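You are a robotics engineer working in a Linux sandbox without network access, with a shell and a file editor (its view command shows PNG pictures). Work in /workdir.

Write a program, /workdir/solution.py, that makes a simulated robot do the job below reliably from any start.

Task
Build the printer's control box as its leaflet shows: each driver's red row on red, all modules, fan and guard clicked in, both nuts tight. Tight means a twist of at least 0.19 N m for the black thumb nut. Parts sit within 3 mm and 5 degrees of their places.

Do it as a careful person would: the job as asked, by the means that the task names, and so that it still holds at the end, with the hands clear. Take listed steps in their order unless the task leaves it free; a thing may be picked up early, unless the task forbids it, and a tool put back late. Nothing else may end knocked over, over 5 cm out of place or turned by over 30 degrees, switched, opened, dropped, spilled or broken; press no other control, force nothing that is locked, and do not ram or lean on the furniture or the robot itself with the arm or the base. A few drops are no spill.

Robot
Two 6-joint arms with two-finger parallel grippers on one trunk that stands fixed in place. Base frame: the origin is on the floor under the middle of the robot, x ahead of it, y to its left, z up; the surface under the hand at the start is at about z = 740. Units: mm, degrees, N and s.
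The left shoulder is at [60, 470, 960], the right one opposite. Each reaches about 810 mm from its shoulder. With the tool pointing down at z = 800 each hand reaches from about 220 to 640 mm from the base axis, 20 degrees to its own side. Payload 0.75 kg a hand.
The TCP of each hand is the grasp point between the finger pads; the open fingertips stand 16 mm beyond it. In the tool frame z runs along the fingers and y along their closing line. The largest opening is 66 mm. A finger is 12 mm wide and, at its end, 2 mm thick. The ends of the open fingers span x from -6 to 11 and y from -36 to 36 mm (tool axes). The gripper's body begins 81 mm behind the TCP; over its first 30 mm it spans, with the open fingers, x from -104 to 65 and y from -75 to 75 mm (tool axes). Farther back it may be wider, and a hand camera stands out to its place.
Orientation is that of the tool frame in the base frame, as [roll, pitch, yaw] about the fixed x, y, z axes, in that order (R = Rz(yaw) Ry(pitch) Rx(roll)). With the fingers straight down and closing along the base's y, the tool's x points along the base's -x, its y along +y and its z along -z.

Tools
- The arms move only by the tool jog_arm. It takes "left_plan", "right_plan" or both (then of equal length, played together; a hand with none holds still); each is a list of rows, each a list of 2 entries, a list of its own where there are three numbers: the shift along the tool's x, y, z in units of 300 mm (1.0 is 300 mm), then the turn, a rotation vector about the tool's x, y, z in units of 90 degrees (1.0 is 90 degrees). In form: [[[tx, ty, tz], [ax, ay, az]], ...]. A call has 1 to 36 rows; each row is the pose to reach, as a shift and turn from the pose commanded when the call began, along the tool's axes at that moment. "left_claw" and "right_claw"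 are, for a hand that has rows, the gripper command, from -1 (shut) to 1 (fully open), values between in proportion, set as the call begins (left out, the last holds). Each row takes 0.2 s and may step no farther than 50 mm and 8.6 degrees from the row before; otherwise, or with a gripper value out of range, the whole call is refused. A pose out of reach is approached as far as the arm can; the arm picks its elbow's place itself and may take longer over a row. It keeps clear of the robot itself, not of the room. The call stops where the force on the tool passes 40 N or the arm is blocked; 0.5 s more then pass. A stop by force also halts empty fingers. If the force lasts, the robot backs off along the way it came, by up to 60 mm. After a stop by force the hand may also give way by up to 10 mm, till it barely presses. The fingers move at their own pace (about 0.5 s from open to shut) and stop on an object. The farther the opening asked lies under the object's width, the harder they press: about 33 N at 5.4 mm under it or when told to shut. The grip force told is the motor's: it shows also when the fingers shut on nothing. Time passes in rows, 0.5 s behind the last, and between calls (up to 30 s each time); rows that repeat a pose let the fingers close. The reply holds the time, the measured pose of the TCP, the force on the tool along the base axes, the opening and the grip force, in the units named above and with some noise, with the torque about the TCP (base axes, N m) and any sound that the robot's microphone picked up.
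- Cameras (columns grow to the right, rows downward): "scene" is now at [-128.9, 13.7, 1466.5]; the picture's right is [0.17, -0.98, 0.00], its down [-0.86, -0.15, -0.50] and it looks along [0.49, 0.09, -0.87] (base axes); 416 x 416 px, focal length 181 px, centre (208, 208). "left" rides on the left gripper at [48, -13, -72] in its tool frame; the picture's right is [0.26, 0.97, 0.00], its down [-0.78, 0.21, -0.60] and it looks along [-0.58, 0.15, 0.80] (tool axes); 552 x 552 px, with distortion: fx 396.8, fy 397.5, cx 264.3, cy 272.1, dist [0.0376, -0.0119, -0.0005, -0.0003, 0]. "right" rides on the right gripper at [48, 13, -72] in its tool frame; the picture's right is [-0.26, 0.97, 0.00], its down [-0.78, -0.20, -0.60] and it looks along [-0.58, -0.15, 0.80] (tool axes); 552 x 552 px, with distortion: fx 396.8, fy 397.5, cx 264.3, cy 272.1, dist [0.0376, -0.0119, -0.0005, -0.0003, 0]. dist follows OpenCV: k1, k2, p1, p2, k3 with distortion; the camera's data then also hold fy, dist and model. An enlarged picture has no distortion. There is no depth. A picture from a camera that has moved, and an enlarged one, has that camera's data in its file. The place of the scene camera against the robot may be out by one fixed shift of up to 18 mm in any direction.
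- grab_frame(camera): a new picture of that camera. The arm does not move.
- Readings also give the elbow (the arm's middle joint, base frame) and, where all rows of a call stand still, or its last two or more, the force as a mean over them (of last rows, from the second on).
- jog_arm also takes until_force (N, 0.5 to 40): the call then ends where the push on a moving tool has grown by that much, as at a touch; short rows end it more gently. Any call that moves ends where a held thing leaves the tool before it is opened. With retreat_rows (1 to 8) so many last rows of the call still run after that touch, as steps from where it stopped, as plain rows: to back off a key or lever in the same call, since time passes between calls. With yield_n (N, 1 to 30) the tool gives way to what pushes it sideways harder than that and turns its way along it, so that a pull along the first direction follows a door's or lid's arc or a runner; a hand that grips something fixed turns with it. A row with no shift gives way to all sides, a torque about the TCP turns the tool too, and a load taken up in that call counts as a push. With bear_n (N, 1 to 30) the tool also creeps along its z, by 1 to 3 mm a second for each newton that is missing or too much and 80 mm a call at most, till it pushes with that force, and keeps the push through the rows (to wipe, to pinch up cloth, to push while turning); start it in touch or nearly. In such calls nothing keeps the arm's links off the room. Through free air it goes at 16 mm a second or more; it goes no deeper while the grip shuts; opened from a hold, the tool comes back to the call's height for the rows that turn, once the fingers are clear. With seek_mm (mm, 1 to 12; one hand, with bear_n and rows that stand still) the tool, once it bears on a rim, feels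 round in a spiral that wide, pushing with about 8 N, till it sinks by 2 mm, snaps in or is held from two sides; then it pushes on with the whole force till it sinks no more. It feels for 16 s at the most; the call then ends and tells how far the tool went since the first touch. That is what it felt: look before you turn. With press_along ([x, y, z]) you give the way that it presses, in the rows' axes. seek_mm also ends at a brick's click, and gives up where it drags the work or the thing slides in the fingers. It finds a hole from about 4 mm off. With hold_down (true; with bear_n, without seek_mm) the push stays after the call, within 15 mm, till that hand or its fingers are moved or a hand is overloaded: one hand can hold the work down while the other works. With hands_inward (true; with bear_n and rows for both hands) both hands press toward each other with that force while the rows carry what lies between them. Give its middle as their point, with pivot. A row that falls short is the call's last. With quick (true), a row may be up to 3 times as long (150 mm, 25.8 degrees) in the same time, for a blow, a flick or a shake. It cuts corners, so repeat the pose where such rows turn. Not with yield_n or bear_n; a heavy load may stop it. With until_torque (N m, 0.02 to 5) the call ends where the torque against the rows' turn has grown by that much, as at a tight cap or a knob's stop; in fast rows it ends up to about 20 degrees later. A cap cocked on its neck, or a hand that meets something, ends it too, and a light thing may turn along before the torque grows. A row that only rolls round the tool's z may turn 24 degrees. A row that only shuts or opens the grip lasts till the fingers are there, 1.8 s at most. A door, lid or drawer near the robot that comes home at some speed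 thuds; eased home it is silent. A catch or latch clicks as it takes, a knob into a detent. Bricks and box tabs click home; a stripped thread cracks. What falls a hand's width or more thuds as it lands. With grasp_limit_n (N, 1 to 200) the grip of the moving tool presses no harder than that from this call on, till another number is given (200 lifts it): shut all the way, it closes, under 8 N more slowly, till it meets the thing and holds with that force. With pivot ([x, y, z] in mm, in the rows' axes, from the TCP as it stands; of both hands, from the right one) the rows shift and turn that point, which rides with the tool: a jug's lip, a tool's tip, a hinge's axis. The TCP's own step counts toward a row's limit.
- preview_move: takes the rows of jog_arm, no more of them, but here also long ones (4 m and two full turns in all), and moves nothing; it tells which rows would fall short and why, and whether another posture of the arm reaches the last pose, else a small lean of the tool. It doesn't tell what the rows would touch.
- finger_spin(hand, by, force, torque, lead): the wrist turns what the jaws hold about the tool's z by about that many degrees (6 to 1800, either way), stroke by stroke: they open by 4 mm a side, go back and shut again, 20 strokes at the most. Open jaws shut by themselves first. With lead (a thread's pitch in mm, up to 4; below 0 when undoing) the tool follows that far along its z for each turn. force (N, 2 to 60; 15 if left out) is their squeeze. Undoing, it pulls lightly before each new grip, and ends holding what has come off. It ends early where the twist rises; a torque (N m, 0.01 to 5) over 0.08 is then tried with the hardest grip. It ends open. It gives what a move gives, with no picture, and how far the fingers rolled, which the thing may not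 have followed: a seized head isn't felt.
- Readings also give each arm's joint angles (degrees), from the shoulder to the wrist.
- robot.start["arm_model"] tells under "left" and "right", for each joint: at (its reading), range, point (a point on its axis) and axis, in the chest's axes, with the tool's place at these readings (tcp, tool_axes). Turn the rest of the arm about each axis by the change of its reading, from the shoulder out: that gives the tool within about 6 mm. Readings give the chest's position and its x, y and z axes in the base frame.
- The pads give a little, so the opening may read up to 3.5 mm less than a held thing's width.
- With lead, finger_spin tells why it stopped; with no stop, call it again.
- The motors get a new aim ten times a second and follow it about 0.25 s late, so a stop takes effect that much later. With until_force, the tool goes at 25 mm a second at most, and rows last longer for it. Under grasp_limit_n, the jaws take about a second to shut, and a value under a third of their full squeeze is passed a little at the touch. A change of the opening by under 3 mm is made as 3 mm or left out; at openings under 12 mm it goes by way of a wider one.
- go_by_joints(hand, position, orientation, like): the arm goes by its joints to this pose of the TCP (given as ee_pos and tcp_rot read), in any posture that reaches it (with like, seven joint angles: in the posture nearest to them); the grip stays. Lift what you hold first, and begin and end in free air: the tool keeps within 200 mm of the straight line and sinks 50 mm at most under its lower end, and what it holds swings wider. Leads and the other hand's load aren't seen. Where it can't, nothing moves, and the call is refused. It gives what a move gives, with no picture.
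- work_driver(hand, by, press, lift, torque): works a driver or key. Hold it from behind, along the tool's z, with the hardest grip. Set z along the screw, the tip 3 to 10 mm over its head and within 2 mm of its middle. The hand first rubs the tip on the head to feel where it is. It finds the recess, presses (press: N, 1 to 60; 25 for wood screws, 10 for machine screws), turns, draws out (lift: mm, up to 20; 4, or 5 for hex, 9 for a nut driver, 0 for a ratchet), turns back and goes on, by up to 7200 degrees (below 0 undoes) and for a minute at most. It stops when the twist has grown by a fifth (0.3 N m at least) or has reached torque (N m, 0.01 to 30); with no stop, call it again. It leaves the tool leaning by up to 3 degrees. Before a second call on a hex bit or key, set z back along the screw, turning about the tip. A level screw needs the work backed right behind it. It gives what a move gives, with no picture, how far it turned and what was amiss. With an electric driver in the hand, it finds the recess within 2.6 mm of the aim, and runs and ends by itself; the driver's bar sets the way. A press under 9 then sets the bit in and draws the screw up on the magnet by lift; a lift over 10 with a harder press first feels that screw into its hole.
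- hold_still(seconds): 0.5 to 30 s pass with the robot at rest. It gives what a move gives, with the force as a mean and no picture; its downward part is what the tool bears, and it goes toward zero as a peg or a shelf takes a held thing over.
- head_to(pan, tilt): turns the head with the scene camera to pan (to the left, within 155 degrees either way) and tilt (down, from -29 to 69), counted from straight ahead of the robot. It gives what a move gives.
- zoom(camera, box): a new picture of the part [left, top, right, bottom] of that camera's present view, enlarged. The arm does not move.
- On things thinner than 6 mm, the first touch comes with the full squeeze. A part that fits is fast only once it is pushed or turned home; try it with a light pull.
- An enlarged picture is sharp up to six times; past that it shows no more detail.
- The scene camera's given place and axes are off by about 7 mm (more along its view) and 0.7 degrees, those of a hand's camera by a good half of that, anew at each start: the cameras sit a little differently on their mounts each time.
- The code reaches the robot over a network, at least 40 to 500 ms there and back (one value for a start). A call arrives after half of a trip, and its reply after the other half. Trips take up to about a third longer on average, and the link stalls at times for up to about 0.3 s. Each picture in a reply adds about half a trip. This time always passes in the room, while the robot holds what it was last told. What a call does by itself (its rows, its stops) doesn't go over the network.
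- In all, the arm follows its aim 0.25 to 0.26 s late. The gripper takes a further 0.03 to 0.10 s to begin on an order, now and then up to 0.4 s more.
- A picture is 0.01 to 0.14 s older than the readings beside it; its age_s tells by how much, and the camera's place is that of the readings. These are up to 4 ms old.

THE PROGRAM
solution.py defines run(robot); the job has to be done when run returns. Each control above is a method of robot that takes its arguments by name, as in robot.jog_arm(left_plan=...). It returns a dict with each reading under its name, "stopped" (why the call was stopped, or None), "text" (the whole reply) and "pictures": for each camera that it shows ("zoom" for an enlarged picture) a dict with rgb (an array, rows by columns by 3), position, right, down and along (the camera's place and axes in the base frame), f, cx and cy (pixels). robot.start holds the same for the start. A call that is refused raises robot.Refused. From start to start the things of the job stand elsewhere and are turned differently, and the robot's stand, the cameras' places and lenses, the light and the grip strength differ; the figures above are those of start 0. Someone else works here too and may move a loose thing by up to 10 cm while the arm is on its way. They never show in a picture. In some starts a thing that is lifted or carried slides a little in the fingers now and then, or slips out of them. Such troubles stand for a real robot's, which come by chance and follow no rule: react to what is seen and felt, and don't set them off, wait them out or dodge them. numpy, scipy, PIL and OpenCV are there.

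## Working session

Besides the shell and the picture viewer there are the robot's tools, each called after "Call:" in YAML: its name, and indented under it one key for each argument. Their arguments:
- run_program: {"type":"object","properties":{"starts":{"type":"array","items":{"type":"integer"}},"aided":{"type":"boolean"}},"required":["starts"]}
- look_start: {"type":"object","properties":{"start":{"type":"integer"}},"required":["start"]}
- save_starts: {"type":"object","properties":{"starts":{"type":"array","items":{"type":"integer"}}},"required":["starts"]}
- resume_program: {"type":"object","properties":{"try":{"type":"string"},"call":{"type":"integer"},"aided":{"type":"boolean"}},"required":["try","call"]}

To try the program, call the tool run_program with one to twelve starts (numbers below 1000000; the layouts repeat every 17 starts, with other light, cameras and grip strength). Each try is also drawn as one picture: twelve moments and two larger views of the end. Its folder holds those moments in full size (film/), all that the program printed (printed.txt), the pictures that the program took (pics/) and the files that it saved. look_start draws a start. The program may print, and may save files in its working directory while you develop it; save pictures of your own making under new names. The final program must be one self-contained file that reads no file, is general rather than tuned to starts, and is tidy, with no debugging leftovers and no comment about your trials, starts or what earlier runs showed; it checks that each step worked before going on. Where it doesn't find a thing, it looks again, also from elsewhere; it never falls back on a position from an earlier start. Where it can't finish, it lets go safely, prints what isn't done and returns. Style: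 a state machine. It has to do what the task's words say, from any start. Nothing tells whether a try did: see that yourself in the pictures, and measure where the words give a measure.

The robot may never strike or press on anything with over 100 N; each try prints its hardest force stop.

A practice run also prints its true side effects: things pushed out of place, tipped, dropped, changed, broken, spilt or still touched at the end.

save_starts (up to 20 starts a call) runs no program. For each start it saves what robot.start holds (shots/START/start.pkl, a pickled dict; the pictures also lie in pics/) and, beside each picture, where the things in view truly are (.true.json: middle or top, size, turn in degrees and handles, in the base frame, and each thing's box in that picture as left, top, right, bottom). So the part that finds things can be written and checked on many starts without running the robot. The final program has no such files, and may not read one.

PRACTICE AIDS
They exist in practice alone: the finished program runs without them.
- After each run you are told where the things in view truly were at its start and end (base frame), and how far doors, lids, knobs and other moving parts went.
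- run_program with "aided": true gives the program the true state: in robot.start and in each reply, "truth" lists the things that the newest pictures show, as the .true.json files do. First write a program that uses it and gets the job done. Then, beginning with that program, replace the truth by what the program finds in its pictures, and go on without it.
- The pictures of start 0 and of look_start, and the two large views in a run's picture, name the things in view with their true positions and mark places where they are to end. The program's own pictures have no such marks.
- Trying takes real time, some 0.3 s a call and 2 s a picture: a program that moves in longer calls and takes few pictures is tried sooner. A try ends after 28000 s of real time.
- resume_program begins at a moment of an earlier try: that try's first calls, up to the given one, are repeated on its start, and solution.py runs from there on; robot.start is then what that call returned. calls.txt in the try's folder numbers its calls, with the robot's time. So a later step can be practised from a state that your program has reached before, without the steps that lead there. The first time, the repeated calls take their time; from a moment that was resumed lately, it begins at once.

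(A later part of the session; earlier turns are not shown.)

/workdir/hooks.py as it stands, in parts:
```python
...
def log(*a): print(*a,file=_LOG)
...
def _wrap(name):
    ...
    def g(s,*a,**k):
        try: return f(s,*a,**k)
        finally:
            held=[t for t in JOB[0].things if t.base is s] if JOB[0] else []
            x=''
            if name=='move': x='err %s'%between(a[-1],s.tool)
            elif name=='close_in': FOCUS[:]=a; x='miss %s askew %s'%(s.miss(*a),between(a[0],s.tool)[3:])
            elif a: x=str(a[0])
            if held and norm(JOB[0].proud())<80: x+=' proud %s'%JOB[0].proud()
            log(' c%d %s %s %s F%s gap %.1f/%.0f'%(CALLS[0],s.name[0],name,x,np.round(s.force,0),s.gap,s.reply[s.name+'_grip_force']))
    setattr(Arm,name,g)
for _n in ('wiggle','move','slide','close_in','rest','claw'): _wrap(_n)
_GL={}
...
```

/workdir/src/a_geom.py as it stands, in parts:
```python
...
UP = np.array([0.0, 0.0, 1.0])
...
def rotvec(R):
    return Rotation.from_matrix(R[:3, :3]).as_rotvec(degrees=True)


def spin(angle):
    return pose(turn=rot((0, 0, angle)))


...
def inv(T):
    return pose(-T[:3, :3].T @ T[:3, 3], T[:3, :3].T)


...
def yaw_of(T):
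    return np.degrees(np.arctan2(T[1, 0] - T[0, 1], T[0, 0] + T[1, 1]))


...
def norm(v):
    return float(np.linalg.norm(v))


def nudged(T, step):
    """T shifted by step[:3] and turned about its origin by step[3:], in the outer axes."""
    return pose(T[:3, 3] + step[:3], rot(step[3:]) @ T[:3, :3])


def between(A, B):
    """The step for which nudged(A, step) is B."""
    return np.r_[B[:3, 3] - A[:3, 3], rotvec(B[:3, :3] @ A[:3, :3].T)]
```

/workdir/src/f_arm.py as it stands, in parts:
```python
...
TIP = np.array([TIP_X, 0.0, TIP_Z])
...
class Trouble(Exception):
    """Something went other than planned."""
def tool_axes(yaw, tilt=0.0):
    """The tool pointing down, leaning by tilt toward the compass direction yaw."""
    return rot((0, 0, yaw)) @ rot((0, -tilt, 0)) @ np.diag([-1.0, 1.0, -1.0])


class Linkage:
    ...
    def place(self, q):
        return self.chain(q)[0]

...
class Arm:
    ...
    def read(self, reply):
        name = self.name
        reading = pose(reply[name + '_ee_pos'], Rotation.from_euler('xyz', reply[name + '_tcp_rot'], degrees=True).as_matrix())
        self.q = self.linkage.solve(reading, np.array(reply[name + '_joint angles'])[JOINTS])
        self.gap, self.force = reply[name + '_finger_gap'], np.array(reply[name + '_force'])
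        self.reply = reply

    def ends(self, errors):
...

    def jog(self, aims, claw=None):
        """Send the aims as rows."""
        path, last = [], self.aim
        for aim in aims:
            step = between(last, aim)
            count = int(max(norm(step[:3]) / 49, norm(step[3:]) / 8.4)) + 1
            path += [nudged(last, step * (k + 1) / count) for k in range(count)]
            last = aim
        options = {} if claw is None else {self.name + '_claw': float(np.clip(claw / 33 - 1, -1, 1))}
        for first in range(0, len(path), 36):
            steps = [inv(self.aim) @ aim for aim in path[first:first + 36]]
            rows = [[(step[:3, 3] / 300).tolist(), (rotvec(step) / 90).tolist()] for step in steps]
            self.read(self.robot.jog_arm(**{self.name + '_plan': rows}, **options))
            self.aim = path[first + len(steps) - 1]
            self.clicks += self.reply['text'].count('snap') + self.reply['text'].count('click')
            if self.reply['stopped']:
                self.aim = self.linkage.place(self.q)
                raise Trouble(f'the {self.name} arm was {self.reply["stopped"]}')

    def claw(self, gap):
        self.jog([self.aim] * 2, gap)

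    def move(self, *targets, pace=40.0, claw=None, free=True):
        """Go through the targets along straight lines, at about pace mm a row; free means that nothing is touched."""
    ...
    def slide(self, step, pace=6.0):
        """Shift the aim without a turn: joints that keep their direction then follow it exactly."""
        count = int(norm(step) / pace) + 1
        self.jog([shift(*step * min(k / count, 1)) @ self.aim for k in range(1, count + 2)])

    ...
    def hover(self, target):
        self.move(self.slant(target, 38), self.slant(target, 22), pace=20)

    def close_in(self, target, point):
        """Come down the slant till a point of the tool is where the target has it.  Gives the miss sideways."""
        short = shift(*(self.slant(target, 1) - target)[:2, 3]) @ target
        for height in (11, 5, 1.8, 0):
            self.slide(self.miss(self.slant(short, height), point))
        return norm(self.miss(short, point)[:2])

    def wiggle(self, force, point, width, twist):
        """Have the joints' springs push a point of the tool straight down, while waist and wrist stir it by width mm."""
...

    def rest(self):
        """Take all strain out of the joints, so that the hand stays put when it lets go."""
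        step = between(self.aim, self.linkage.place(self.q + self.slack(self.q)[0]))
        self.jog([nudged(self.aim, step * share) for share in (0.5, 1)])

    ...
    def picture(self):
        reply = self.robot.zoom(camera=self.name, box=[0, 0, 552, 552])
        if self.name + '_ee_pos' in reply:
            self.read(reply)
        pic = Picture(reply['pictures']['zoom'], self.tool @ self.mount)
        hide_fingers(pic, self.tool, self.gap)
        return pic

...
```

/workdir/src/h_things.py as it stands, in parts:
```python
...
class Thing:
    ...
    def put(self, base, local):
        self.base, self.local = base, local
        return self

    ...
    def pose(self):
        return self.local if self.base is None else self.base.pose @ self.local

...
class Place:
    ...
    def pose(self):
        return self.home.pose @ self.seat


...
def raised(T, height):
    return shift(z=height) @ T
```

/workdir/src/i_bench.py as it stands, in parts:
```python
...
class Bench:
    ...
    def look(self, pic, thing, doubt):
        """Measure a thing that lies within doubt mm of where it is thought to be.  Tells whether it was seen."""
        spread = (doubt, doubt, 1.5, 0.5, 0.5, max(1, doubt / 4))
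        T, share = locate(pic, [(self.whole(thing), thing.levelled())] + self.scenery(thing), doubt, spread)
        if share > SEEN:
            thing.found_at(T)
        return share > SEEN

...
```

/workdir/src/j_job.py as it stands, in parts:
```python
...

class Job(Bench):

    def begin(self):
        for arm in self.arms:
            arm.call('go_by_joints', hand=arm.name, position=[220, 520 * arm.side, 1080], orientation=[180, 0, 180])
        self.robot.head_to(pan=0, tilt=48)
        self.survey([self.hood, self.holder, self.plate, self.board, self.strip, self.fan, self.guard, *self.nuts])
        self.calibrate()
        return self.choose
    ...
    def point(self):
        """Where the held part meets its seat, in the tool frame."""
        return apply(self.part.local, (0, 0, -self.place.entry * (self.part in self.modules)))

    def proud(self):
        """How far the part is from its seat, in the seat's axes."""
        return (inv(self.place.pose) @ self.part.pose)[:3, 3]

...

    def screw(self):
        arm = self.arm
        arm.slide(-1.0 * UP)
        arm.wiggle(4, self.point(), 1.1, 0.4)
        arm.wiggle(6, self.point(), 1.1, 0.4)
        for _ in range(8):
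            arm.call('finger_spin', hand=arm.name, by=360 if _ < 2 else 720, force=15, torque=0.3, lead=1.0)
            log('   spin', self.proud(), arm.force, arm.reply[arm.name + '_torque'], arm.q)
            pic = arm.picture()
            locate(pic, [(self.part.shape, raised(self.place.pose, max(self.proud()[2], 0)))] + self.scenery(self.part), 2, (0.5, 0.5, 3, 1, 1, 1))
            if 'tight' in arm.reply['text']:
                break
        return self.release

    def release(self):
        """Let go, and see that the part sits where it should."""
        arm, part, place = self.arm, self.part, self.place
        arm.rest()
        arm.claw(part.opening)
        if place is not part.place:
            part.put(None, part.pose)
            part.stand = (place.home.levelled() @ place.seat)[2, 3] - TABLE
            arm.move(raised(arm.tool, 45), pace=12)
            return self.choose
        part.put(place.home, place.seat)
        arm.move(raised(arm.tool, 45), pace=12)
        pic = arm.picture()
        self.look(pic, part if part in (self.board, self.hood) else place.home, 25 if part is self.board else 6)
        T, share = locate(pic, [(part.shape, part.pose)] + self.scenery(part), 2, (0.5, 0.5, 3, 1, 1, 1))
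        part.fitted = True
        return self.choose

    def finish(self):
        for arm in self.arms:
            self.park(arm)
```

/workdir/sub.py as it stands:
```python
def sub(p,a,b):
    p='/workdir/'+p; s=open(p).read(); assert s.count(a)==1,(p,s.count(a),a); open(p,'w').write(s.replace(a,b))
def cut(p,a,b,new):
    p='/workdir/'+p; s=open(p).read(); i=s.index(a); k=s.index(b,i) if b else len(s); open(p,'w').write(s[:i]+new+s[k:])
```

```bash
cd /workdir && ./L | grep -vE " (slide|move) " | cut -c1-330 | tail -70
```

```text
-- approach left nut tilt 6
 v2 c605 look doubt 15 share 0.55 moved [0.65 1.07 -1.92 0.1 0.21 0.01] 0.3s
 v3 c607 look doubt 3 share 0.56 moved [0.22 -0 -1.57 0.22 0.26 -0] 0.2s
-- grasp left nut 
 c611 r claw 0 F[-5 -2 4] gap 24.6/33
 v4 c613 look_in_hand doubt 2 share 0.57 moved [-1.31 -0.29 -0.29 -0.12 -0.09 0.03] 0.3s
-- carry left nut 
 v5 c615 look_in_hand doubt 2 share 0.64 moved [-1.1 -0.29 -0.47 -0.03 0.25 0.01] 0.5s
 v6 c615 look doubt 10 share 0.78 moved [-0.71 -3.8 -1.37 0.27 -0.26 -0.24] 0.5s
== state offer at call 615
-- offer left nut 
 v7 c617 look_in_hand doubt 2 share 0.64 moved [-1.16 -0.3 -0.45 -0.01 0.08 0] 0.4s
 v8 c617 look doubt 2 share 0.78 moved [0.04 -0.11 -1.29 0.27 -0.23 -0.01] 0.0s
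 c621 r close_in miss [-0.7 0.28 0.12] askew [-0.28 0.13 0.15] proud [0.27 0.71 -0.42] F[-0 -2 4] gap 24.6/33
-- lower left nut 
-- release left nut 
 c623 r rest proud [-1.1 1.04 -1.04] F[2 5 1] gap 24.6/33
 c624 r claw 39.4 proud [-1.09 0.7 -1.15] F[3 8 -0] gap 39.6/0
== state choose at call 625
-- choose left nut 
== state approach at call 626
-- approach left nut tilt 0
 v9 c628 look doubt 15 share 0.64 moved [2.07 1.21 -2.06 0.07 0.04 0] 0.5s
 v10 c630 look doubt 3 share 0.47 moved [-0.3 -0.69 -1.7 0 0.22 0] 0.4s
-- grasp left nut 
 c634 l claw 0 F[1 -1 8] gap 24.6/33
 v11 c636 look_in_hand doubt 2 share 0.42 moved [-0.38 0.45 0.24 0.12 -0.39 -0] 0.4s
-- carry left nut 
 v12 c638 look_in_hand doubt 2 share 0.58 moved [-0.16 0.4 0.04 0.18 -0.05 -0] 0.5s
 v13 c638 look doubt 10 share 0.73 moved [0.46 3.92 -0.37 -0.26 0.03 0.22] 0.5s
== state offer at call 638
-- offer left nut 
 v14 c640 look_in_hand doubt 2 share 0.58 moved [-0.15 0.41 0.05 0.12 0.02 -0] 0.5s
 v15 c640 look doubt 2 share 0.76 moved [-0.65 -0.08 -0.43 -0.03 -0.18 -0.03] 0.0s
 c644 l close_in miss [-1.55 0.07 0.51] askew [-0.58 0.06 -0.15] proud [0.04 1.56 5.19] F[3 -2 5] gap 24.6/33
== state screw at call 644
-- screw left nut 
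 c646 l wiggle 4 proud [0.05 1.38 4.19] F[-4 3 6] gap 24.6/33
 c647 l wiggle 6 proud [0.09 1.36 4.13] F[-2 1 8] gap 24.6/33
 <648 finger_spin> fingers rolled: 202.0 | strokes: 5 | stopped: the arm has no room for the strokes
 spin [0.16 0.05 5.61] [5.8 -5.5 4.8] [0.27, 0.39, 0.06] [53.7 23.79 103.46 2.43 49.5 -175.33]
 v16 c649 screw doubt 2 share 0.54 moved [-0.69 1 -1.27 -0.72 -0.75 -0] 0.6s
 <650 finger_spin> fingers rolled: 220.0 | strokes: 6
 spin [-0.36 0.47 5.11] [1.8 -2.3 0.6] [0.19, 0.24, 0.05] [53.64 23.83 103.52 2.48 49.44 -153.22]
 v17 c651 screw doubt 2 share 0.48 moved [-0.46 0.97 -0.84 -0.5 -1.13 -0] 0.8s
 <652 finger_spin> fingers rolled: 245.0 | strokes: 4
 spin [-0.86 1.26 -2.22] [2.5 -1.9 -1.9] [-0.17, -0.1, 0.07] [53.65 24.41 104.29 2.09 47.56 -160.33]
 v18 c653 screw doubt 2 share 0.48 moved [-0.66 0.81 3.47 -1.17 -0.89 -0.01] 0.9s
 <654 finger_spin> fingers rolled: 107.0 | strokes: 3
 spin [2.25 3.42 -2.07] [-1.9 4.1 0.5] [0.11, 0.01, -0.03] [53.8 24.75 103.65 1.84 47.52 -147.61]
 v19 c655 screw doubt 2 share 0.17 moved [-0.41 0.45 2.3 -0.61 -0.15 -0] 0.5s
 <656 finger_spin> fingers rolled: 142.0 | strokes: 5 | stopped: the arm has no room for the strokes
 spin [-1.4 -1.29 -0.47] [-3.2 0.9 -0.6] [-0.26, 0.03, 0.1] [53.6 23.92 104.73 2.86 47.62 -146.66]
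 v20 c657 screw doubt 2 share 0.52 moved [-0.84 1.2 2.09 -1.21 -0.65 -0] 0.9s
 <658 finger_spin> stopped: the force on the tool changed by as much as was asked; the commanded pose is now the measured one | fingers rolled: 151.0 | strokes: 3
 spin [1.6 1.9 -2.33] [-0.1 -0.2 0.4] [-0.24, -0.18, -0.05] [53.81 24.75 103.71 2.05 47.78 -159.84]
 v21 c659 screw doubt 2 share 0.08 moved [-0.57 0.36 1.49 -0.42 -0.13 -0] 0.8s
 <660 finger_spin> fingers rolled: 218.0 | strokes: 6
 spin [3.48 -1.87 2.83] [0.6 0.2 0.5] [0.28, 0.13, -0.03] [54.74 24.3 103.26 1.3 49.17 -136.47]
 v22 c661 screw doubt 2 share 0.49 moved [0.53 -0.23 -2.46 0.24 0.27 0] 0.5s
 <662 finger_spin> stopped: the force on the tool changed by as much as was asked; the commanded pose is now the measured one | fingers rolled: 0.0 | strokes: 0
 spin [2.08 2.91 -1.91] [-1.1 1.4 1.4] [-0.19, -0.12, -0.07] [54.2 25.21 102.81 1.28 48.52 -25.95]
 v23 c663 screw doubt 2 share 0.08 moved [0.29 -0.14 0.05 0.03 0.18 -0] 0.7s
-- release left nut 
 c664 l rest proud [2.08 2.91 -1.91] F[-1 1 0] gap 66.0/0
 c665 l claw 39.4 proud [2.09 2.66 -1.92] F[0 -2 1] gap 39.1/0
 v24 c667 look doubt 6 share 0.68 moved [2.61 -0.7 -0.17 -0.22 -0.14 -0.71] 1.0s
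 v25 c667 release doubt 2 share 0.54 moved [-0.03 -0.65 -0.4 0.26 -0.34 0] 0.4s
== state choose at call 667
-- choose left nut 
```

```bash
cd /workdir && cat > /tmp/p.py <<'E'
def roll(arm,angle,pace=20,**opt):
    n=int(abs(angle)/pace)+1
    rows=[[[0,0,0],[0,0,angle*min(k/n,1)/90]] for k in range(1,n+3)]
    q0=arm.q[5]
    arm.read(arm.robot.jog_arm(**{arm.name+'_plan':rows},**opt))
    arm.aim=arm.linkage.place(arm.q) if arm.reply['stopped'] else arm.aim@spin(angle)
    log('   roll %.1f -> %.1f (%.1f)'%(angle,arm.q[5],arm.q[5]-q0),'proud',JOB[0].proud(),'F',arm.force,'T',arm.reply[arm.name+'_torque'],'gap',arm.gap,arm.reply['stopped'])
    return arm.reply['stopped']
def PATCH(j):
    arm=j.arm
    arm.slide(-1.0*UP); arm.wiggle(4,j.point(),1.1,0.4)
    for stroke in range(12):
        stop=roll(arm,150-arm.q[5],15,until_torque=0.15)
        arm.rest()
        if stop and arm.q[5]<90: break
        arm.claw(40); roll(arm,-150-arm.q[5]); arm.claw(0)
    for k in range(16):
        roll(arm,2 if k<8 else 5)
        if abs(arm.reply[arm.name+'_torque'][2])>1.5: break
    arm.rest(); arm.claw(40); arm.move(raised(arm.tool,45))
UNTIL=lambda j,n: True
E
./B 046 644 "$(cat /tmp/p.py)"
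```

```text
(no output)
```

Call:
resume_program:
  try: "046_start4"
  call: 644

```text
start 4: the program crashed; ended at 1157 s after 42 calls; force stops 0; side effects: cb nut2 is still touched; picture: runs/047_start4/film.png
truly, at the start (base frame, mm): steel base plate middle [455.0, 71.0, 775.0], turned -95.0 degrees; main board middle [421.0, 303.0, 766.0], turned -89.0 degrees; vented hood middle [665.0, 334.0, 772.0], turned -72.0 degrees; motor driver middle [518.0, -133.0, 761.0], turned -100.0 degrees; motor driver middle [512.0, -172.0, 761.0], turned -100.0 degrees; motor driver middle [505.0, -212.0, 761.0], turned -100.0 degrees; motor driver middle [498.0, -251.0, 761.0], turned -100.0 degrees; motor driver middle [453.0, -243.0, 761.0], turned -100.0 degrees; radio module middle [473.0, -125.0, 757.0], turned -100.0 degrees; heat sink middle [466.0, -164.0, 758.0], turned -100.0 degrees; heater relay middle [459.0, -204.0, 759.0], turned -100.0 degrees; terminal block middle [428.0, -117.0, 759.0], turned -100.0 degrees; terminal block middle [421.0, -156.0, 759.0], turned -100.0 degrees; red blade fuse middle [414.0, -196.0, 760.0], turned -100.0 degrees; yellow blade fuse middle [407.0, -235.0, 760.0], turned -100.0 degrees; cooling fan middle [639.0, 115.0, 750.0], turned -114.0 degrees
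truly, at the end (base frame, mm): steel base plate middle [298.0, 54.0, 775.0], turned -86.0 degrees; main board middle [298.0, 53.0, 770.0], turned -86.0 degrees; vented hood middle [298.0, 53.0, 780.0], turned -86.0 degrees; spacer sleeve middle [303.0, -26.0, 780.0], turned 134.0 degrees; motor driver middle [340.0, 56.0, 774.0], turned -86.0 degrees; heat sink middle [298.0, 53.0, 771.0], turned -84.0 degrees; cooling fan middle [639.0, 115.0, 750.0], turned -114.0 degrees; fan guard middle [597.0, 30.0, 745.0], turned -88.0 degrees; board rest middle [421.0, 302.0, 747.0], turned -89.0 degrees; module holder middle [462.0, -182.0, 748.0], turned -99.0 degrees; peg strip middle [602.0, -63.0, 750.0], turned -72.0 degrees; poppy pane middle [434.0, -430.0, 792.0], turned -90.0 degrees; poppy pane middle [470.0, -430.0, 792.0], turned -90.0 degrees; poppy pane middle [506.0, -430.0, 792.0], turned -90.0 degrees; lantern base middle [485.0, -590.0, 760.0], turned -90.0 degrees; panel rack middle [485.0, -430.0, 750.0], turned -90.0 degrees
Traceback (most recent call last):
  File "solution.py", line 1574, in run
    if 'PATCH' in globals(): PATCH(job)
                             ~~~~~^^^^^
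  File "solution.py", line 1566, in PATCH
    arm.claw(40); roll(arm,-150-arm.q[5]); arm.claw(0)
                                           ~~~~~~~~^^^
  File "solution.py", line 1511, in g
    try: return f(s,*a,**k)
                ~^^^^^^^^^^
  File "solution.py", line 836, in claw
    self.jog([self.aim] * 2, gap)
    ~~~~~~~~^^^^^^^^^^^^^^^^^^^^^
  File "solution.py", line 833, in jog
    raise Trouble(f'the {self.name} arm was {self.reply["stopped"]}')
<run_path>.Trouble: the left arm was stopped in row 2 (left hand): the held thing left the tool; the commanded pose is now the measured one
```

```bash
cd /workdir && ./L | grep -vE " (slide|move|rest|claw) " | cut -c1-200 | tail -50
```

```text
 c646 l wiggle 4 proud [0.1 1.04 4.33] F[-3 3 6] gap 24.6/33
 roll 142.1 -> -133.9 (-141.8) proud [-0.07 -1.28 3.5] F [-2.7 3.6 10.2] T [0.01, 0.13, 0.09] gap 24.6 None
 roll -16.7 -> -117.5 (15.8) proud [-0.45 -1.15 4.12] F [3.1 -4.9 -0.4] T [0.19, 0.21, 0.01] gap 39.6 None
 <652 jog_arm> left hand out of reach, approached as far as the arm can: row 5 (row 5: joint 6 at its end (1 is at the shoulder); short by 1.0 mm and 15.0 degrees)
 roll 267.4 -> -175.0 (-57.6) proud [-1.29 -1.36 3.78] F [-2.1 4.7 0] T [-0.42, 0.01, 0.15] gap 24.6 None
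 <653 jog_arm> left hand out of reach, approached as far as the arm can: row 1 (row 1: joint 6 at its end (1 is at the shoulder); short by 1.0 mm and 8.0 degrees)
 <655 jog_arm> left hand out of reach, approached as far as the arm can: row 1 (row 1: joint 6 at its end (1 is at the shoulder); short by 1.0 mm and 12.0 degrees)
 roll 25.5 -> -175.6 (-0.1) proud [1.14 -3.91 4.31] F [0.9 -1.3 -0.7] T [0.1, 0.19, 0.04] gap 40.5 None
 <657 jog_arm> left hand out of reach, approached as far as the arm can: row 1 (row 1: joint 6 at its end (1 is at the shoulder); short by 1.0 mm and 14.0 degrees)
 roll 325.5 -> -175.1 (0.4) proud [-0.57 -1.69 4.44] F [1.6 5.1 0] T [-0.51, 0.19, 0.04] gap 24.6 None
 <658 jog_arm> left hand out of reach, approached as far as the arm can: row 1 (row 1: joint 6 at its end (1 is at the shoulder); short by 1.0 mm and 5.0 degrees)
 <660 jog_arm> left hand out of reach, approached as far as the arm can: row 1 (row 1: joint 6 at its end (1 is at the shoulder); short by 1.0 mm and 12.0 degrees)
 roll 25.3 -> -175.5 (-0.1) proud [2.9 -5.55 4.72] F [1.4 -0.5 -0.2] T [0.09, 0.16, 0.01] gap 39.6 None
 <662 jog_arm> left hand out of reach, approached as far as the arm can: row 1 (row 1: joint 6 at its end (1 is at the shoulder); short by 1.0 mm and 14.0 degrees)
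 roll 325.3 -> -175.4 (-0.1) proud [0.67 -2 4.85] F [7.1 -1.2 -0.5] T [0.1, 0.62, 0.07] gap 24.6 None
 <663 jog_arm> left hand out of reach, approached as far as the arm can: row 1 (row 1: joint 6 at its end (1 is at the shoulder); short by 1.0 mm and 5.0 degrees)
 <665 jog_arm> left hand out of reach, approached as far as the arm can: row 1 (row 1: joint 6 at its end (1 is at the shoulder); short by 1.0 mm and 12.0 degrees)
 roll 25.3 -> -175.4 (-0.2) proud [4.63 -7.1 5.13] F [-1.1 4.8 -2.2] T [-0.3, -0.1, 0.07] gap 39.8 None
 <667 jog_arm> left hand out of reach, approached as far as the arm can: row 1 (row 1: joint 6 at its end (1 is at the shoulder); short by 1.0 mm and 14.0 degrees)
 roll 325.5 -> -175.4 (0.0) proud [2.29 -3.52 5.28] F [7.9 -3 3.2] T [-0.03, 0.72, 0.05] gap 24.6 None
 <668 jog_arm> left hand out of reach, approached as far as the arm can: row 1 (row 1: joint 6 at its end (1 is at the shoulder); short by 0.0 mm and 5.0 degrees)
 <670 jog_arm> left hand out of reach, approached as far as the arm can: row 1 (row 1: joint 6 at its end (1 is at the shoulder); short by 2.0 mm and 12.0 degrees)
 roll 25.2 -> -175.3 (-0.1) proud [7.26 -8.59 5.35] F [3.4 -2.5 -1.3] T [-0.1, 0.04, 0.07] gap 40.0 None
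 <672 jog_arm> left hand out of reach, approached as far as the arm can: row 1 (row 1: joint 6 at its end (1 is at the shoulder); short by 1.0 mm and 14.0 degrees)
 roll 325.1 -> -175.3 (-0.2) proud [4.48 -4.98 5.53] F [9.1 -3.9 -0.2] T [0.17, 0.36, 0.11] gap 25.1 None
 <673 jog_arm> left hand out of reach, approached as far as the arm can: row 1 (row 1: joint 6 at its end (1 is at the shoulder); short by 0.0 mm and 5.0 degrees)
 <675 jog_arm> left hand out of reach, approached as far as the arm can: row 1 (row 1: joint 6 at its end (1 is at the shoulder); short by 1.0 mm and 12.0 degrees)
 roll 25.6 -> -175.4 (0.1) proud [8.94 -10.25 5.45] F [4.8 -3.1 -1] T [-0.05, 0.03, 0.1] gap 40.5 None
 <677 jog_arm> left hand out of reach, approached as far as the arm can: row 1 (row 1: joint 6 at its end (1 is at the shoulder); short by 1.0 mm and 14.0 degrees)
 roll 325.7 -> -175.5 (0.2) proud [7.39 -5.97 6.06] F [12.8 -8.3 0.8] T [0.05, 0.55, 0.08] gap 23.9 None
 <678 jog_arm> left hand out of reach, approached as far as the arm can: row 1 (row 1: joint 6 at its end (1 is at the shoulder); short by 1.0 mm and 5.0 degrees)
 <680 jog_arm> left hand out of reach, approached as far as the arm can: row 1 (row 1: joint 6 at its end (1 is at the shoulder); short by 2.0 mm and 12.0 degrees)
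 roll 25.6 -> -175.6 (0.0) proud [11.04 -12.92 5.29] F [7.2 -6.3 0.5] T [0.3, 0.15, 0.1] gap 40.2 None
 <682 jog_arm> left hand out of reach, approached as far as the arm can: row 1 (row 1: joint 6 at its end (1 is at the shoulder); short by 1.0 mm and 14.0 degrees)
 roll 325.6 -> -175.6 (0.1) proud [9.09 -9.36 5.88] F [9 -4.1 -0.5] T [-0.19, 0.48, -0.05] gap 23.5 None
 <683 jog_arm> left hand out of reach, approached as far as the arm can: row 1 (row 1: joint 6 at its end (1 is at the shoulder); short by 1.0 mm and 5.0 degrees)
 <685 jog_arm> left hand out of reach, approached as far as the arm can: row 1 (row 1: joint 6 at its end (1 is at the shoulder); short by 1.0 mm and 12.0 degrees)
 roll 25.2 -> -175.3 (-0.1) proud [13.05 -15.97 4.63] F [5.8 -8.5 0.4] T [0.3, 0.16, 0.09] gap 39.8 None
 <686 jog_arm> stopped in row 2 (left hand): the held thing left the tool; the commanded pose is now the measured one
```

```bash
cd /workdir && sed -i 's/roll(arm,150-arm.q\[5\],15/roll(arm,150+arm.q[5],15/; s/roll(arm,-150-arm.q\[5\])/roll(arm,-150+arm.q[5])/; s/arm.q\[5\]<90/arm.q[5]>-90/' /tmp/p.py && ./B 046 644 "$(cat /tmp/p.py)"
```

```text
(no output)
```

Call:
resume_program:
  try: "046_start4"
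  call: 644

```text
start 4: the program ran to its end; ended at 1244 s after 58 calls; force stops 0; side effects: none; picture: runs/048_start4/film.png
truly, at the start (base frame, mm): steel base plate middle [455.0, 71.0, 775.0], turned -95.0 degrees; main board middle [421.0, 303.0, 766.0], turned -89.0 degrees; vented hood middle [665.0, 334.0, 772.0], turned -72.0 degrees; motor driver middle [518.0, -133.0, 761.0], turned -100.0 degrees; motor driver middle [512.0, -172.0, 761.0], turned -100.0 degrees; motor driver middle [505.0, -212.0, 761.0], turned -100.0 degrees; motor driver middle [498.0, -251.0, 761.0], turned -100.0 degrees; motor driver middle [453.0, -243.0, 761.0], turned -100.0 degrees; radio module middle [473.0, -125.0, 757.0], turned -100.0 degrees; heat sink middle [466.0, -164.0, 758.0], turned -100.0 degrees; heater relay middle [459.0, -204.0, 759.0], turned -100.0 degrees; terminal block middle [428.0, -117.0, 759.0], turned -100.0 degrees; terminal block middle [421.0, -156.0, 759.0], turned -100.0 degrees; red blade fuse middle [414.0, -196.0, 760.0], turned -100.0 degrees; yellow blade fuse middle [407.0, -235.0, 760.0], turned -100.0 degrees; cooling fan middle [639.0, 115.0, 750.0], turned -114.0 degrees
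truly, at the end (base frame, mm): steel base plate middle [300.0, 57.0, 775.0], turned -86.0 degrees; main board middle [300.0, 56.0, 770.0], turned -86.0 degrees; vented hood middle [300.0, 56.0, 780.0], turned -87.0 degrees; cooling fan middle [639.0, 115.0, 750.0], turned -114.0 degrees; fan guard middle [597.0, 30.0, 745.0], turned -88.0 degrees; black thumb nut middle [596.0, -166.0, 747.0], turned 109.0 degrees; black thumb nut middle [295.0, 137.0, 810.0], turned 122.0 degrees; board rest middle [421.0, 302.0, 747.0], turned -89.0 degrees; poppy pane middle [434.0, -430.0, 792.0], turned -90.0 degrees; module holder middle [462.0, -182.0, 748.0], turned -99.0 degrees; peg strip middle [602.0, -63.0, 750.0], turned -72.0 degrees; poppy pane middle [470.0, -430.0, 792.0], turned -90.0 degrees; poppy pane middle [506.0, -430.0, 792.0], turned -90.0 degrees; lantern base middle [485.0, -590.0, 760.0], turned -90.0 degrees; panel rack middle [485.0, -430.0, 750.0], turned -90.0 degrees; poppy pane middle [537.0, -430.0, 792.0], turned -90.0 degrees
```

```bash
cd /workdir && ./L | grep -vE " (slide|move|rest|claw) " | cut -c1-170 | tail -42
```

```text
 c646 l wiggle 4 proud [0.1 1.04 4.33] F[-3 3 6] gap 24.6/33
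 roll 157.9 -> -149.6 (-157.5) proud [-0.4 -1.32 3.41] F [-2.1 2.8 10.7] T [0.17, 0.22, 0.06] gap 24.6 None
 roll -299.5 -> 149.8 (299.3) proud [-0.01 -2.71 3.79] F [4.4 -6.2 0.3] T [0.23, 0.2, -0.02] gap 39.6 None
 roll 300.0 -> -149.7 (-299.7) proud [-0.5 -2.77 3.44] F [2.6 -5.5 0.5] T [0.39, 0.25, 0.04] gap 24.4 None
 roll -299.5 -> 149.5 (299.1) proud [-0.69 -4.16 3.86] F [1.3 -2.3 -0.7] T [0.2, 0.04, -0.09] gap 40.2 None
 roll 299.8 -> -149.8 (-299.5) proud [-0.87 -3.73 3.39] F [2.1 -3.5 -0.2] T [0.37, 0.1, 0.0] gap 24.2 None
 roll -299.5 -> 149.5 (299.0) proud [-0.22 -4.79 4.68] F [1.8 -1.9 0.5] T [0.24, 0.1, -0.09] gap 40.0 None
 roll 300.1 -> -149.9 (-300.0) proud [-0.7 -3.25 4.19] F [4.8 -7.1 2.4] T [0.51, 0.07, -0.05] gap 24.2 None
 roll -299.8 -> 149.8 (299.6) proud [-1.1 -4.64 4.62] F [1.4 -1.2 -0.3] T [0.27, 0.14, -0.06] gap 40.0 None
 roll 300.0 -> -149.8 (-299.8) proud [-1.04 -4.04 4.32] F [3.9 -5.4 1.1] T [0.34, 0.14, -0.02] gap 24.2 None
 roll -299.6 -> 149.9 (299.6) proud [-1.5 -5.27 4.99] F [2.1 -1.5 -1.7] T [0.26, 0.18, -0.08] gap 40.0 None
 roll 299.8 -> -149.7 (-299.5) proud [-1.46 -5.43 4.56] F [0.1 -1.7 -0.7] T [0.09, -0.18, 0.04] gap 24.2 None
 roll -299.8 -> 150.0 (299.7) proud [-1.13 -6.45 4.77] F [3.9 -5.1 -0.9] T [0.32, 0.17, -0.15] gap 40.0 None
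 roll 300.1 -> -149.7 (-299.8) proud [-1.49 -5.68 4.88] F [2.2 -4.9 0.5] T [0.2, 0.17, -0.01] gap 24.2 None
 roll -299.7 -> 150.2 (299.9) proud [-1.82 -7.14 5.44] F [-2.3 4.1 -1.3] T [-0.23, -0.12, 0.0] gap 40.0 None
 <682 jog_arm> stopped in row 17 (left hand): the torque grew by the amount asked; the commanded pose is now the measured one
 roll 300.2 -> -74.7 (-224.9) proud [-2.89 -6.12 5.61] F [1 -0.2 0.3] T [0.0, 0.07, -0.41] gap 24.2 stopped in row 17 (left hand): the torque grew by the amount asked; th
 roll 2.0 -> -74.2 (-0.1) proud [-2.93 -6.06 5.92] F [-2 2.1 -9.4] T [-0.29, -0.33, 0.23] gap 24.2 None
 roll 2.0 -> -75.6 (-1.4) proud [-2.92 -6.01 5.93] F [-1.1 1.7 -8.2] T [-0.21, 0.02, 0.3] gap 24.2 None
 roll 2.0 -> -77.7 (-2.1) proud [-2.72 -5.92 5.99] F [-0.4 0.7 -8.1] T [-0.08, -0.15, 0.28] gap 24.2 None
 roll 2.0 -> -79.2 (-1.5) proud [-2.92 -5.69 6] F [0.8 -1.8 -6.5] T [0.02, 0.11, 0.47] gap 24.2 None
 roll 2.0 -> -81.1 (-1.9) proud [-2.97 -5.71 6.09] F [2.1 -0.8 -5.5] T [-0.03, 0.1, 0.48] gap 24.2 None
 roll 2.0 -> -82.9 (-1.8) proud [-3.06 -5.58 6.1] F [0.8 -2.4 -6.6] T [0.08, 0.12, 0.5] gap 24.4 None
 roll 2.0 -> -85.0 (-2.1) proud [-3.04 -5.35 6.1] F [1.2 -0.7 -9.9] T [-0.12, 0.05, 0.54] gap 24.4 None
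 roll 2.0 -> -87.6 (-2.6) proud [-2.97 -4.95 6.08] F [2.4 -1.9 -7.5] T [0.18, 0.04, 0.34] gap 24.4 None
 roll 5.0 -> -92.2 (-4.6) proud [-3.62 -4.11 6.09] F [2.1 0.2 -8.3] T [0.0, -0.01, 0.42] gap 24.6 None
 roll 5.0 -> -98.7 (-6.5) proud [-3.94 -3.27 5.8] F [8 -7.1 -2.8] T [0.42, 0.1, 0.0] gap 24.4 None
 roll 5.0 -> -103.1 (-4.4) proud [-4.31 -3.14 5.82] F [5.8 -4.3 -6.5] T [0.35, 0.05, 0.13] gap 23.9 None
 roll 5.0 -> -108.1 (-5.0) proud [-4.38 -2.45 6.08] F [3 -1 -8.7] T [0.18, -0.09, 0.23] gap 23.9 None
 roll 5.0 -> -114.1 (-6.0) proud [-4.37 -2.19 6.23] F [2.3 2.4 -7.3] T [0.0, -0.18, -0.1] gap 23.0 None
 roll 5.0 -> -119.1 (-5.0) proud [-4.04 -2.7 6.21] F [-0.5 4.5 -9.8] T [-0.26, -0.37, -0.05] gap 22.1 None
 roll 5.0 -> -123.9 (-4.8) proud [-3.81 -3.02 6.28] F [3.3 -2.3 -8.3] T [0.22, -0.04, 0.04] gap 21.4 None
 <699 jog_arm> stopped in row 3 (left hand): the held thing left the tool; the commanded pose is now the measured one
 roll 5.0 -> -128.9 (-5.0) proud [-3.77 -0.35 6.79] F [-0.3 0.3 -1.9] T [-0.04, -0.1, -0.03] gap 0.0 stopped in row 3 (left hand): the held thing left the tool; the comma
== state screw at call 702
-- screw left nut 
```

```bash
cd /workdir && python - <<'E'
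from sub import *
sub('src/f_arm.py','''    def rest(self):''','''    def roll(self, angle, pace, **options):
        """Turn the last joint alone, clockwise as seen from behind.  Tells whether it got all the way."""
        count = int(abs(angle) / pace) + 1
        rows = [[[0, 0, 0], [0, 0, angle / 90 * min(k / count, 1)]] for k in range(1, count + 3)]
        self.send(rows, self.aim @ spin(angle), **options)
        return not self.reply['stopped']

    def rest(self):''')
cut('src/f_arm.py','    def jog(','    def claw(','''    def send(self, rows, aim, **options):
        """Play rows that end at this aim."""
        self.read(self.robot.jog_arm(**{self.name + '_plan': rows}, **options))
        self.clicks += self.reply['text'].count('snap') + self.reply['text'].count('click')
        stopped = self.reply['stopped']
        self.aim = self.linkage.place(self.q) if stopped else aim
        if stopped and 'torque grew' not in stopped:
            raise Trouble(f'the {self.name} arm was {stopped}')

    def jog(self, aims, claw=None):
        """Send the aims as rows."""
        path, last = [], self.aim
        for aim in aims:
            step = between(last, aim)
            count = int(max(norm(step[:3]) / 49, norm(step[3:]) / 8.4)) + 1
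            path += [nudged(last, step * (k + 1) / count) for k in range(count)]
            last = aim
        options = {} if claw is None else {self.name + '_claw': float(np.clip(claw / 33 - 1, -1, 1))}
        for first in range(0, len(path), 36):
            steps = [inv(self.aim) @ aim for aim in path[first:first + 36]]
            self.send([[(step[:3, 3] / 300).tolist(), (rotvec(step) / 90).tolist()] for step in steps], self.aim @ steps[-1], **options)

''')
sub('src/f_arm.py','''        self.reply = reply
''','''        self.twist, self.reply = -reading[:3, 2] @ reply[name + '_torque'], reply
''')
cut('src/j_job.py','    def screw(','    def release(','''    def screw(self):
        """Settle the nut on the tip of its stud."""
        self.arm.slide(-1.0 * UP)
        self.arm.wiggle(4, self.point(), 1.1, 0.4)
        self.turned = 0.0
        return self.spin_down if np.abs(self.proud()[:2]).max() < 2 else self.back_off

    def spin_down(self):
        """Turn the nut as far as the wrist goes, and tighten it once it meets the roof."""
        arm = self.arm
        before = arm.q[5]
        free = arm.roll(before + STROKE, 10, until_torque=0.12)
        while not free and arm.q[5] > -STROKE - 15:
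            arm.roll(2, 1.1)
            if arm.twist > TIGHT:
                return self.release
        self.turned += before - arm.q[5]
        return self.regrip

    def regrip(self):
        """Let go of the nut, turn the wrist back, and take the nut again with its middle on the wrist's axis."""
        arm, nut = self.arm, self.part
        arm.rest()
        arm.claw(nut.opening)
        nut.put(self.hood, raised(self.place.seat, max(self.place.entry - self.turned / 360, 0)))
        arm.roll(arm.q[5] - STROKE, 22)
        grip = nut.grip(yaw_of(inv(self.hood.pose) @ arm.tool @ pose(turn=tool_axes(0))), 0)
        arm.hover(raised(self.place.pose @ grip, 2.5))
        self.missing = self.hood
        if not self.look(arm.picture(), self.hood, 5):
            return self.search
        arm.close_in(raised(self.place.pose @ grip, 2.5), TIP)
        arm.claw(0)
        nut.put(arm, inv(arm.tool) @ nut.pose)
        return self.spin_down

''')
sub('src/j_job.py','class Job(Bench):','''STROKE, TIGHT = 150.0, 0.36


class Job(Bench):''')
sub('hooks.py',"'slide',","'slide','roll',")
sub('hooks.py',"            log(' c%d %s %s %s F","            if name=='roll': x+=' q %.1f twist %.2f'%(s.q[5],s.twist)\n            log(' c%d %s %s %s F")
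E
./B 046 644 "UNTIL=lambda j,n: j.nuts[0].fitted"
```

```text
(no output)
```

Call:
resume_program:
  try: "046_start4"
  call: 644

```text
start 4: the program ran to its end; ended at 1305 s after 91 calls; force stops 0; side effects: none; picture: runs/049_start4/film.png
truly, at the start (base frame, mm): steel base plate middle [455.0, 71.0, 775.0], turned -95.0 degrees; main board middle [421.0, 303.0, 766.0], turned -89.0 degrees; vented hood middle [665.0, 334.0, 772.0], turned -72.0 degrees; motor driver middle [518.0, -133.0, 761.0], turned -100.0 degrees; motor driver middle [512.0, -172.0, 761.0], turned -100.0 degrees; motor driver middle [505.0, -212.0, 761.0], turned -100.0 degrees; motor driver middle [498.0, -251.0, 761.0], turned -100.0 degrees; motor driver middle [453.0, -243.0, 761.0], turned -100.0 degrees; radio module middle [473.0, -125.0, 757.0], turned -100.0 degrees; heat sink middle [466.0, -164.0, 758.0], turned -100.0 degrees; heater relay middle [459.0, -204.0, 759.0], turned -100.0 degrees; terminal block middle [428.0, -117.0, 759.0], turned -100.0 degrees; terminal block middle [421.0, -156.0, 759.0], turned -100.0 degrees; red blade fuse middle [414.0, -196.0, 760.0], turned -100.0 degrees; yellow blade fuse middle [407.0, -235.0, 760.0], turned -100.0 degrees; cooling fan middle [639.0, 115.0, 750.0], turned -114.0 degrees
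truly, at the end (base frame, mm): steel base plate middle [309.0, 53.0, 775.0], turned -91.0 degrees; main board middle [309.0, 52.0, 770.0], turned -91.0 degrees; vented hood middle [308.0, 53.0, 780.0], turned -91.0 degrees; heat sink middle [309.0, 52.0, 771.0], turned -89.0 degrees; heater relay middle [308.0, 10.0, 772.0], turned -90.0 degrees; cooling fan middle [639.0, 115.0, 750.0], turned -114.0 degrees; fan guard middle [597.0, 30.0, 745.0], turned -88.0 degrees; black thumb nut middle [596.0, -166.0, 747.0], turned 109.0 degrees; black thumb nut middle [310.0, 133.0, 810.0], turned 118.0 degrees; board rest middle [421.0, 302.0, 747.0], turned -89.0 degrees; module holder middle [462.0, -182.0, 748.0], turned -99.0 degrees; poppy pane middle [434.0, -430.0, 792.0], turned -90.0 degrees; peg strip middle [602.0, -63.0, 750.0], turned -72.0 degrees; poppy pane middle [470.0, -430.0, 792.0], turned -90.0 degrees; poppy pane middle [506.0, -430.0, 792.0], turned -90.0 degrees; lantern base middle [485.0, -590.0, 760.0], turned -90.0 degrees
```

```bash
cd /workdir && ./L | grep -vE " (slide|move|rest|claw) |roll -|^--" | cut -c1-150 | tail -42
```

```text
== state screw at call 644
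 c646 l wiggle 4 proud [0.16 1.1 4.39] F[-1 1 7] gap 24.6/33
 c647 l roll 157.55527515533504 proud [-0.01 -1.37 3.61] q -149.1 twist 0.06 F[-6 7 9] gap 24.6/33
 v0 c652 look doubt 5 share 0.49 moved [-0.61 0.1 -0.45 -0.64 0.08 -0.03] 0.7s
 c656 l close_in miss [-0.33 -0.03 1.04] askew [0.62 -0.15 0.03] F[0 1 5] gap 39.6/0
 c658 l roll 300.0716861695728 proud [0.22 -0.62 4.71] q -149.1 twist 0.03 F[1 -0 6] gap 24.4/33
 v1 c663 look doubt 5 share 0.53 moved [-0.5 0.18 -0.05 -0.67 0.25 0.34] 0.7s
 c667 l close_in miss [-0.37 -0.06 -0.42] askew [0.17 0.23 -0.56] F[1 0 4] gap 39.3/0
 c669 l roll 298.42927490296404 proud [0.51 -0.26 3.73] q -149.5 twist 0.06 F[2 -3 7] gap 24.2/33
 v2 c674 look doubt 5 share 0.52 moved [-0.02 0.27 -0.46 -0.68 0.06 -0.08] 0.8s
 c678 l close_in miss [-0.14 0.14 0.55] askew [0.21 0.16 -0.13] F[2 -2 5] gap 39.1/0
 c680 l roll 299.33665986987444 proud [0.48 -0.24 2.86] q -149.4 twist -0.02 F[3 -5 8] gap 24.2/33
 v3 c685 look doubt 5 share 0.52 moved [-0.13 0.24 -0.18 -0.63 0.18 0.08] 0.6s
 c689 l close_in miss [-0.27 -0.09 -0.21] askew [-0.31 -0.3 -0.57] F[3 -2 6] gap 39.1/0
 c691 l roll 299.1374059268293 proud [0.36 -0.47 2.12] q -148.8 twist 0.10 F[-3 4 4] gap 24.2/33
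 v4 c696 look doubt 5 share 0.50 moved [0.12 0.23 -0.31 -0.71 0.15 0.16] 0.6s
 c700 l close_in miss [-0.06 -0.01 0.33] askew [0.41 0.32 -0.17] F[-1 2 4] gap 39.1/0
 c702 l roll 299.0575938738187 proud [0.53 0.1 1.48] q -149.6 twist 0.01 F[3 -4 10] gap 24.2/33
 v5 c707 look doubt 5 share 0.53 moved [0.04 0.29 -0.16 -0.61 0.3 0.01] 0.4s
 c711 l close_in miss [-0.3 0.03 -0.03] askew [-0.04 -0.29 -0.49] F[2 -2 5] gap 39.1/0
 c713 l roll 299.299182725276 proud [0.65 -0.28 0.37] q -149.2 twist 0.11 F[1 -1 5] gap 24.2/33
 v6 c718 look doubt 5 share 0.52 moved [0.11 0.06 -0.43 -0.68 -0.13 -0.04] 0.5s
 c722 l close_in miss [-0.43 -0.08 0.94] askew [-0.11 0.44 -0.17] F[2 -2 5] gap 39.1/0
 <724 jog_arm> stopped in row 24 (left hand): the torque grew by the amount asked; the commanded pose is now the measured one
 c724 l roll 299.1562063077965 proud [0.88 0.07 -0.04] q -76.1 twist -0.25 F[3 -2 0] gap 24.4/34
 c725 l roll 2 proud [0.87 0.16 -0.03] q -75.8 twist 0.24 F[2 -2 3] gap 24.2/33
 c726 l roll 2 proud [1.03 0.03 -0.05] q -77.6 twist 0.28 F[2 -4 2] gap 24.4/33
 c727 l roll 2 proud [0.95 0.04 -0.05] q -79.4 twist 0.30 F[2 -4 1] gap 24.4/33
 c728 l roll 2 proud [1.01 -0.02 -0.06] q -81.6 twist 0.29 F[-0 0 2] gap 24.4/33
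 c729 l roll 2 proud [1.04 -0.1 -0.06] q -83.4 twist 0.34 F[3 -4 0] gap 24.4/33
 c730 l roll 2 proud [1 -0.16 -0.07] q -85.4 twist 0.34 F[2 -4 1] gap 24.4/33
 c731 l roll 2 proud [0.88 -0.05 -0.05] q -87.4 twist 0.41 F[2 -4 1] gap 24.4/33
 v7 c735 look doubt 6 share 0.72 moved [0.15 -0.2 -0.49 -0.36 0.17 -0.06] 0.6s
 v8 c735 release doubt 2 share 0.62 moved [-0.17 -0.2 -1.44 0.69 -0.39 0] 0.4s
== state choose at call 735
```

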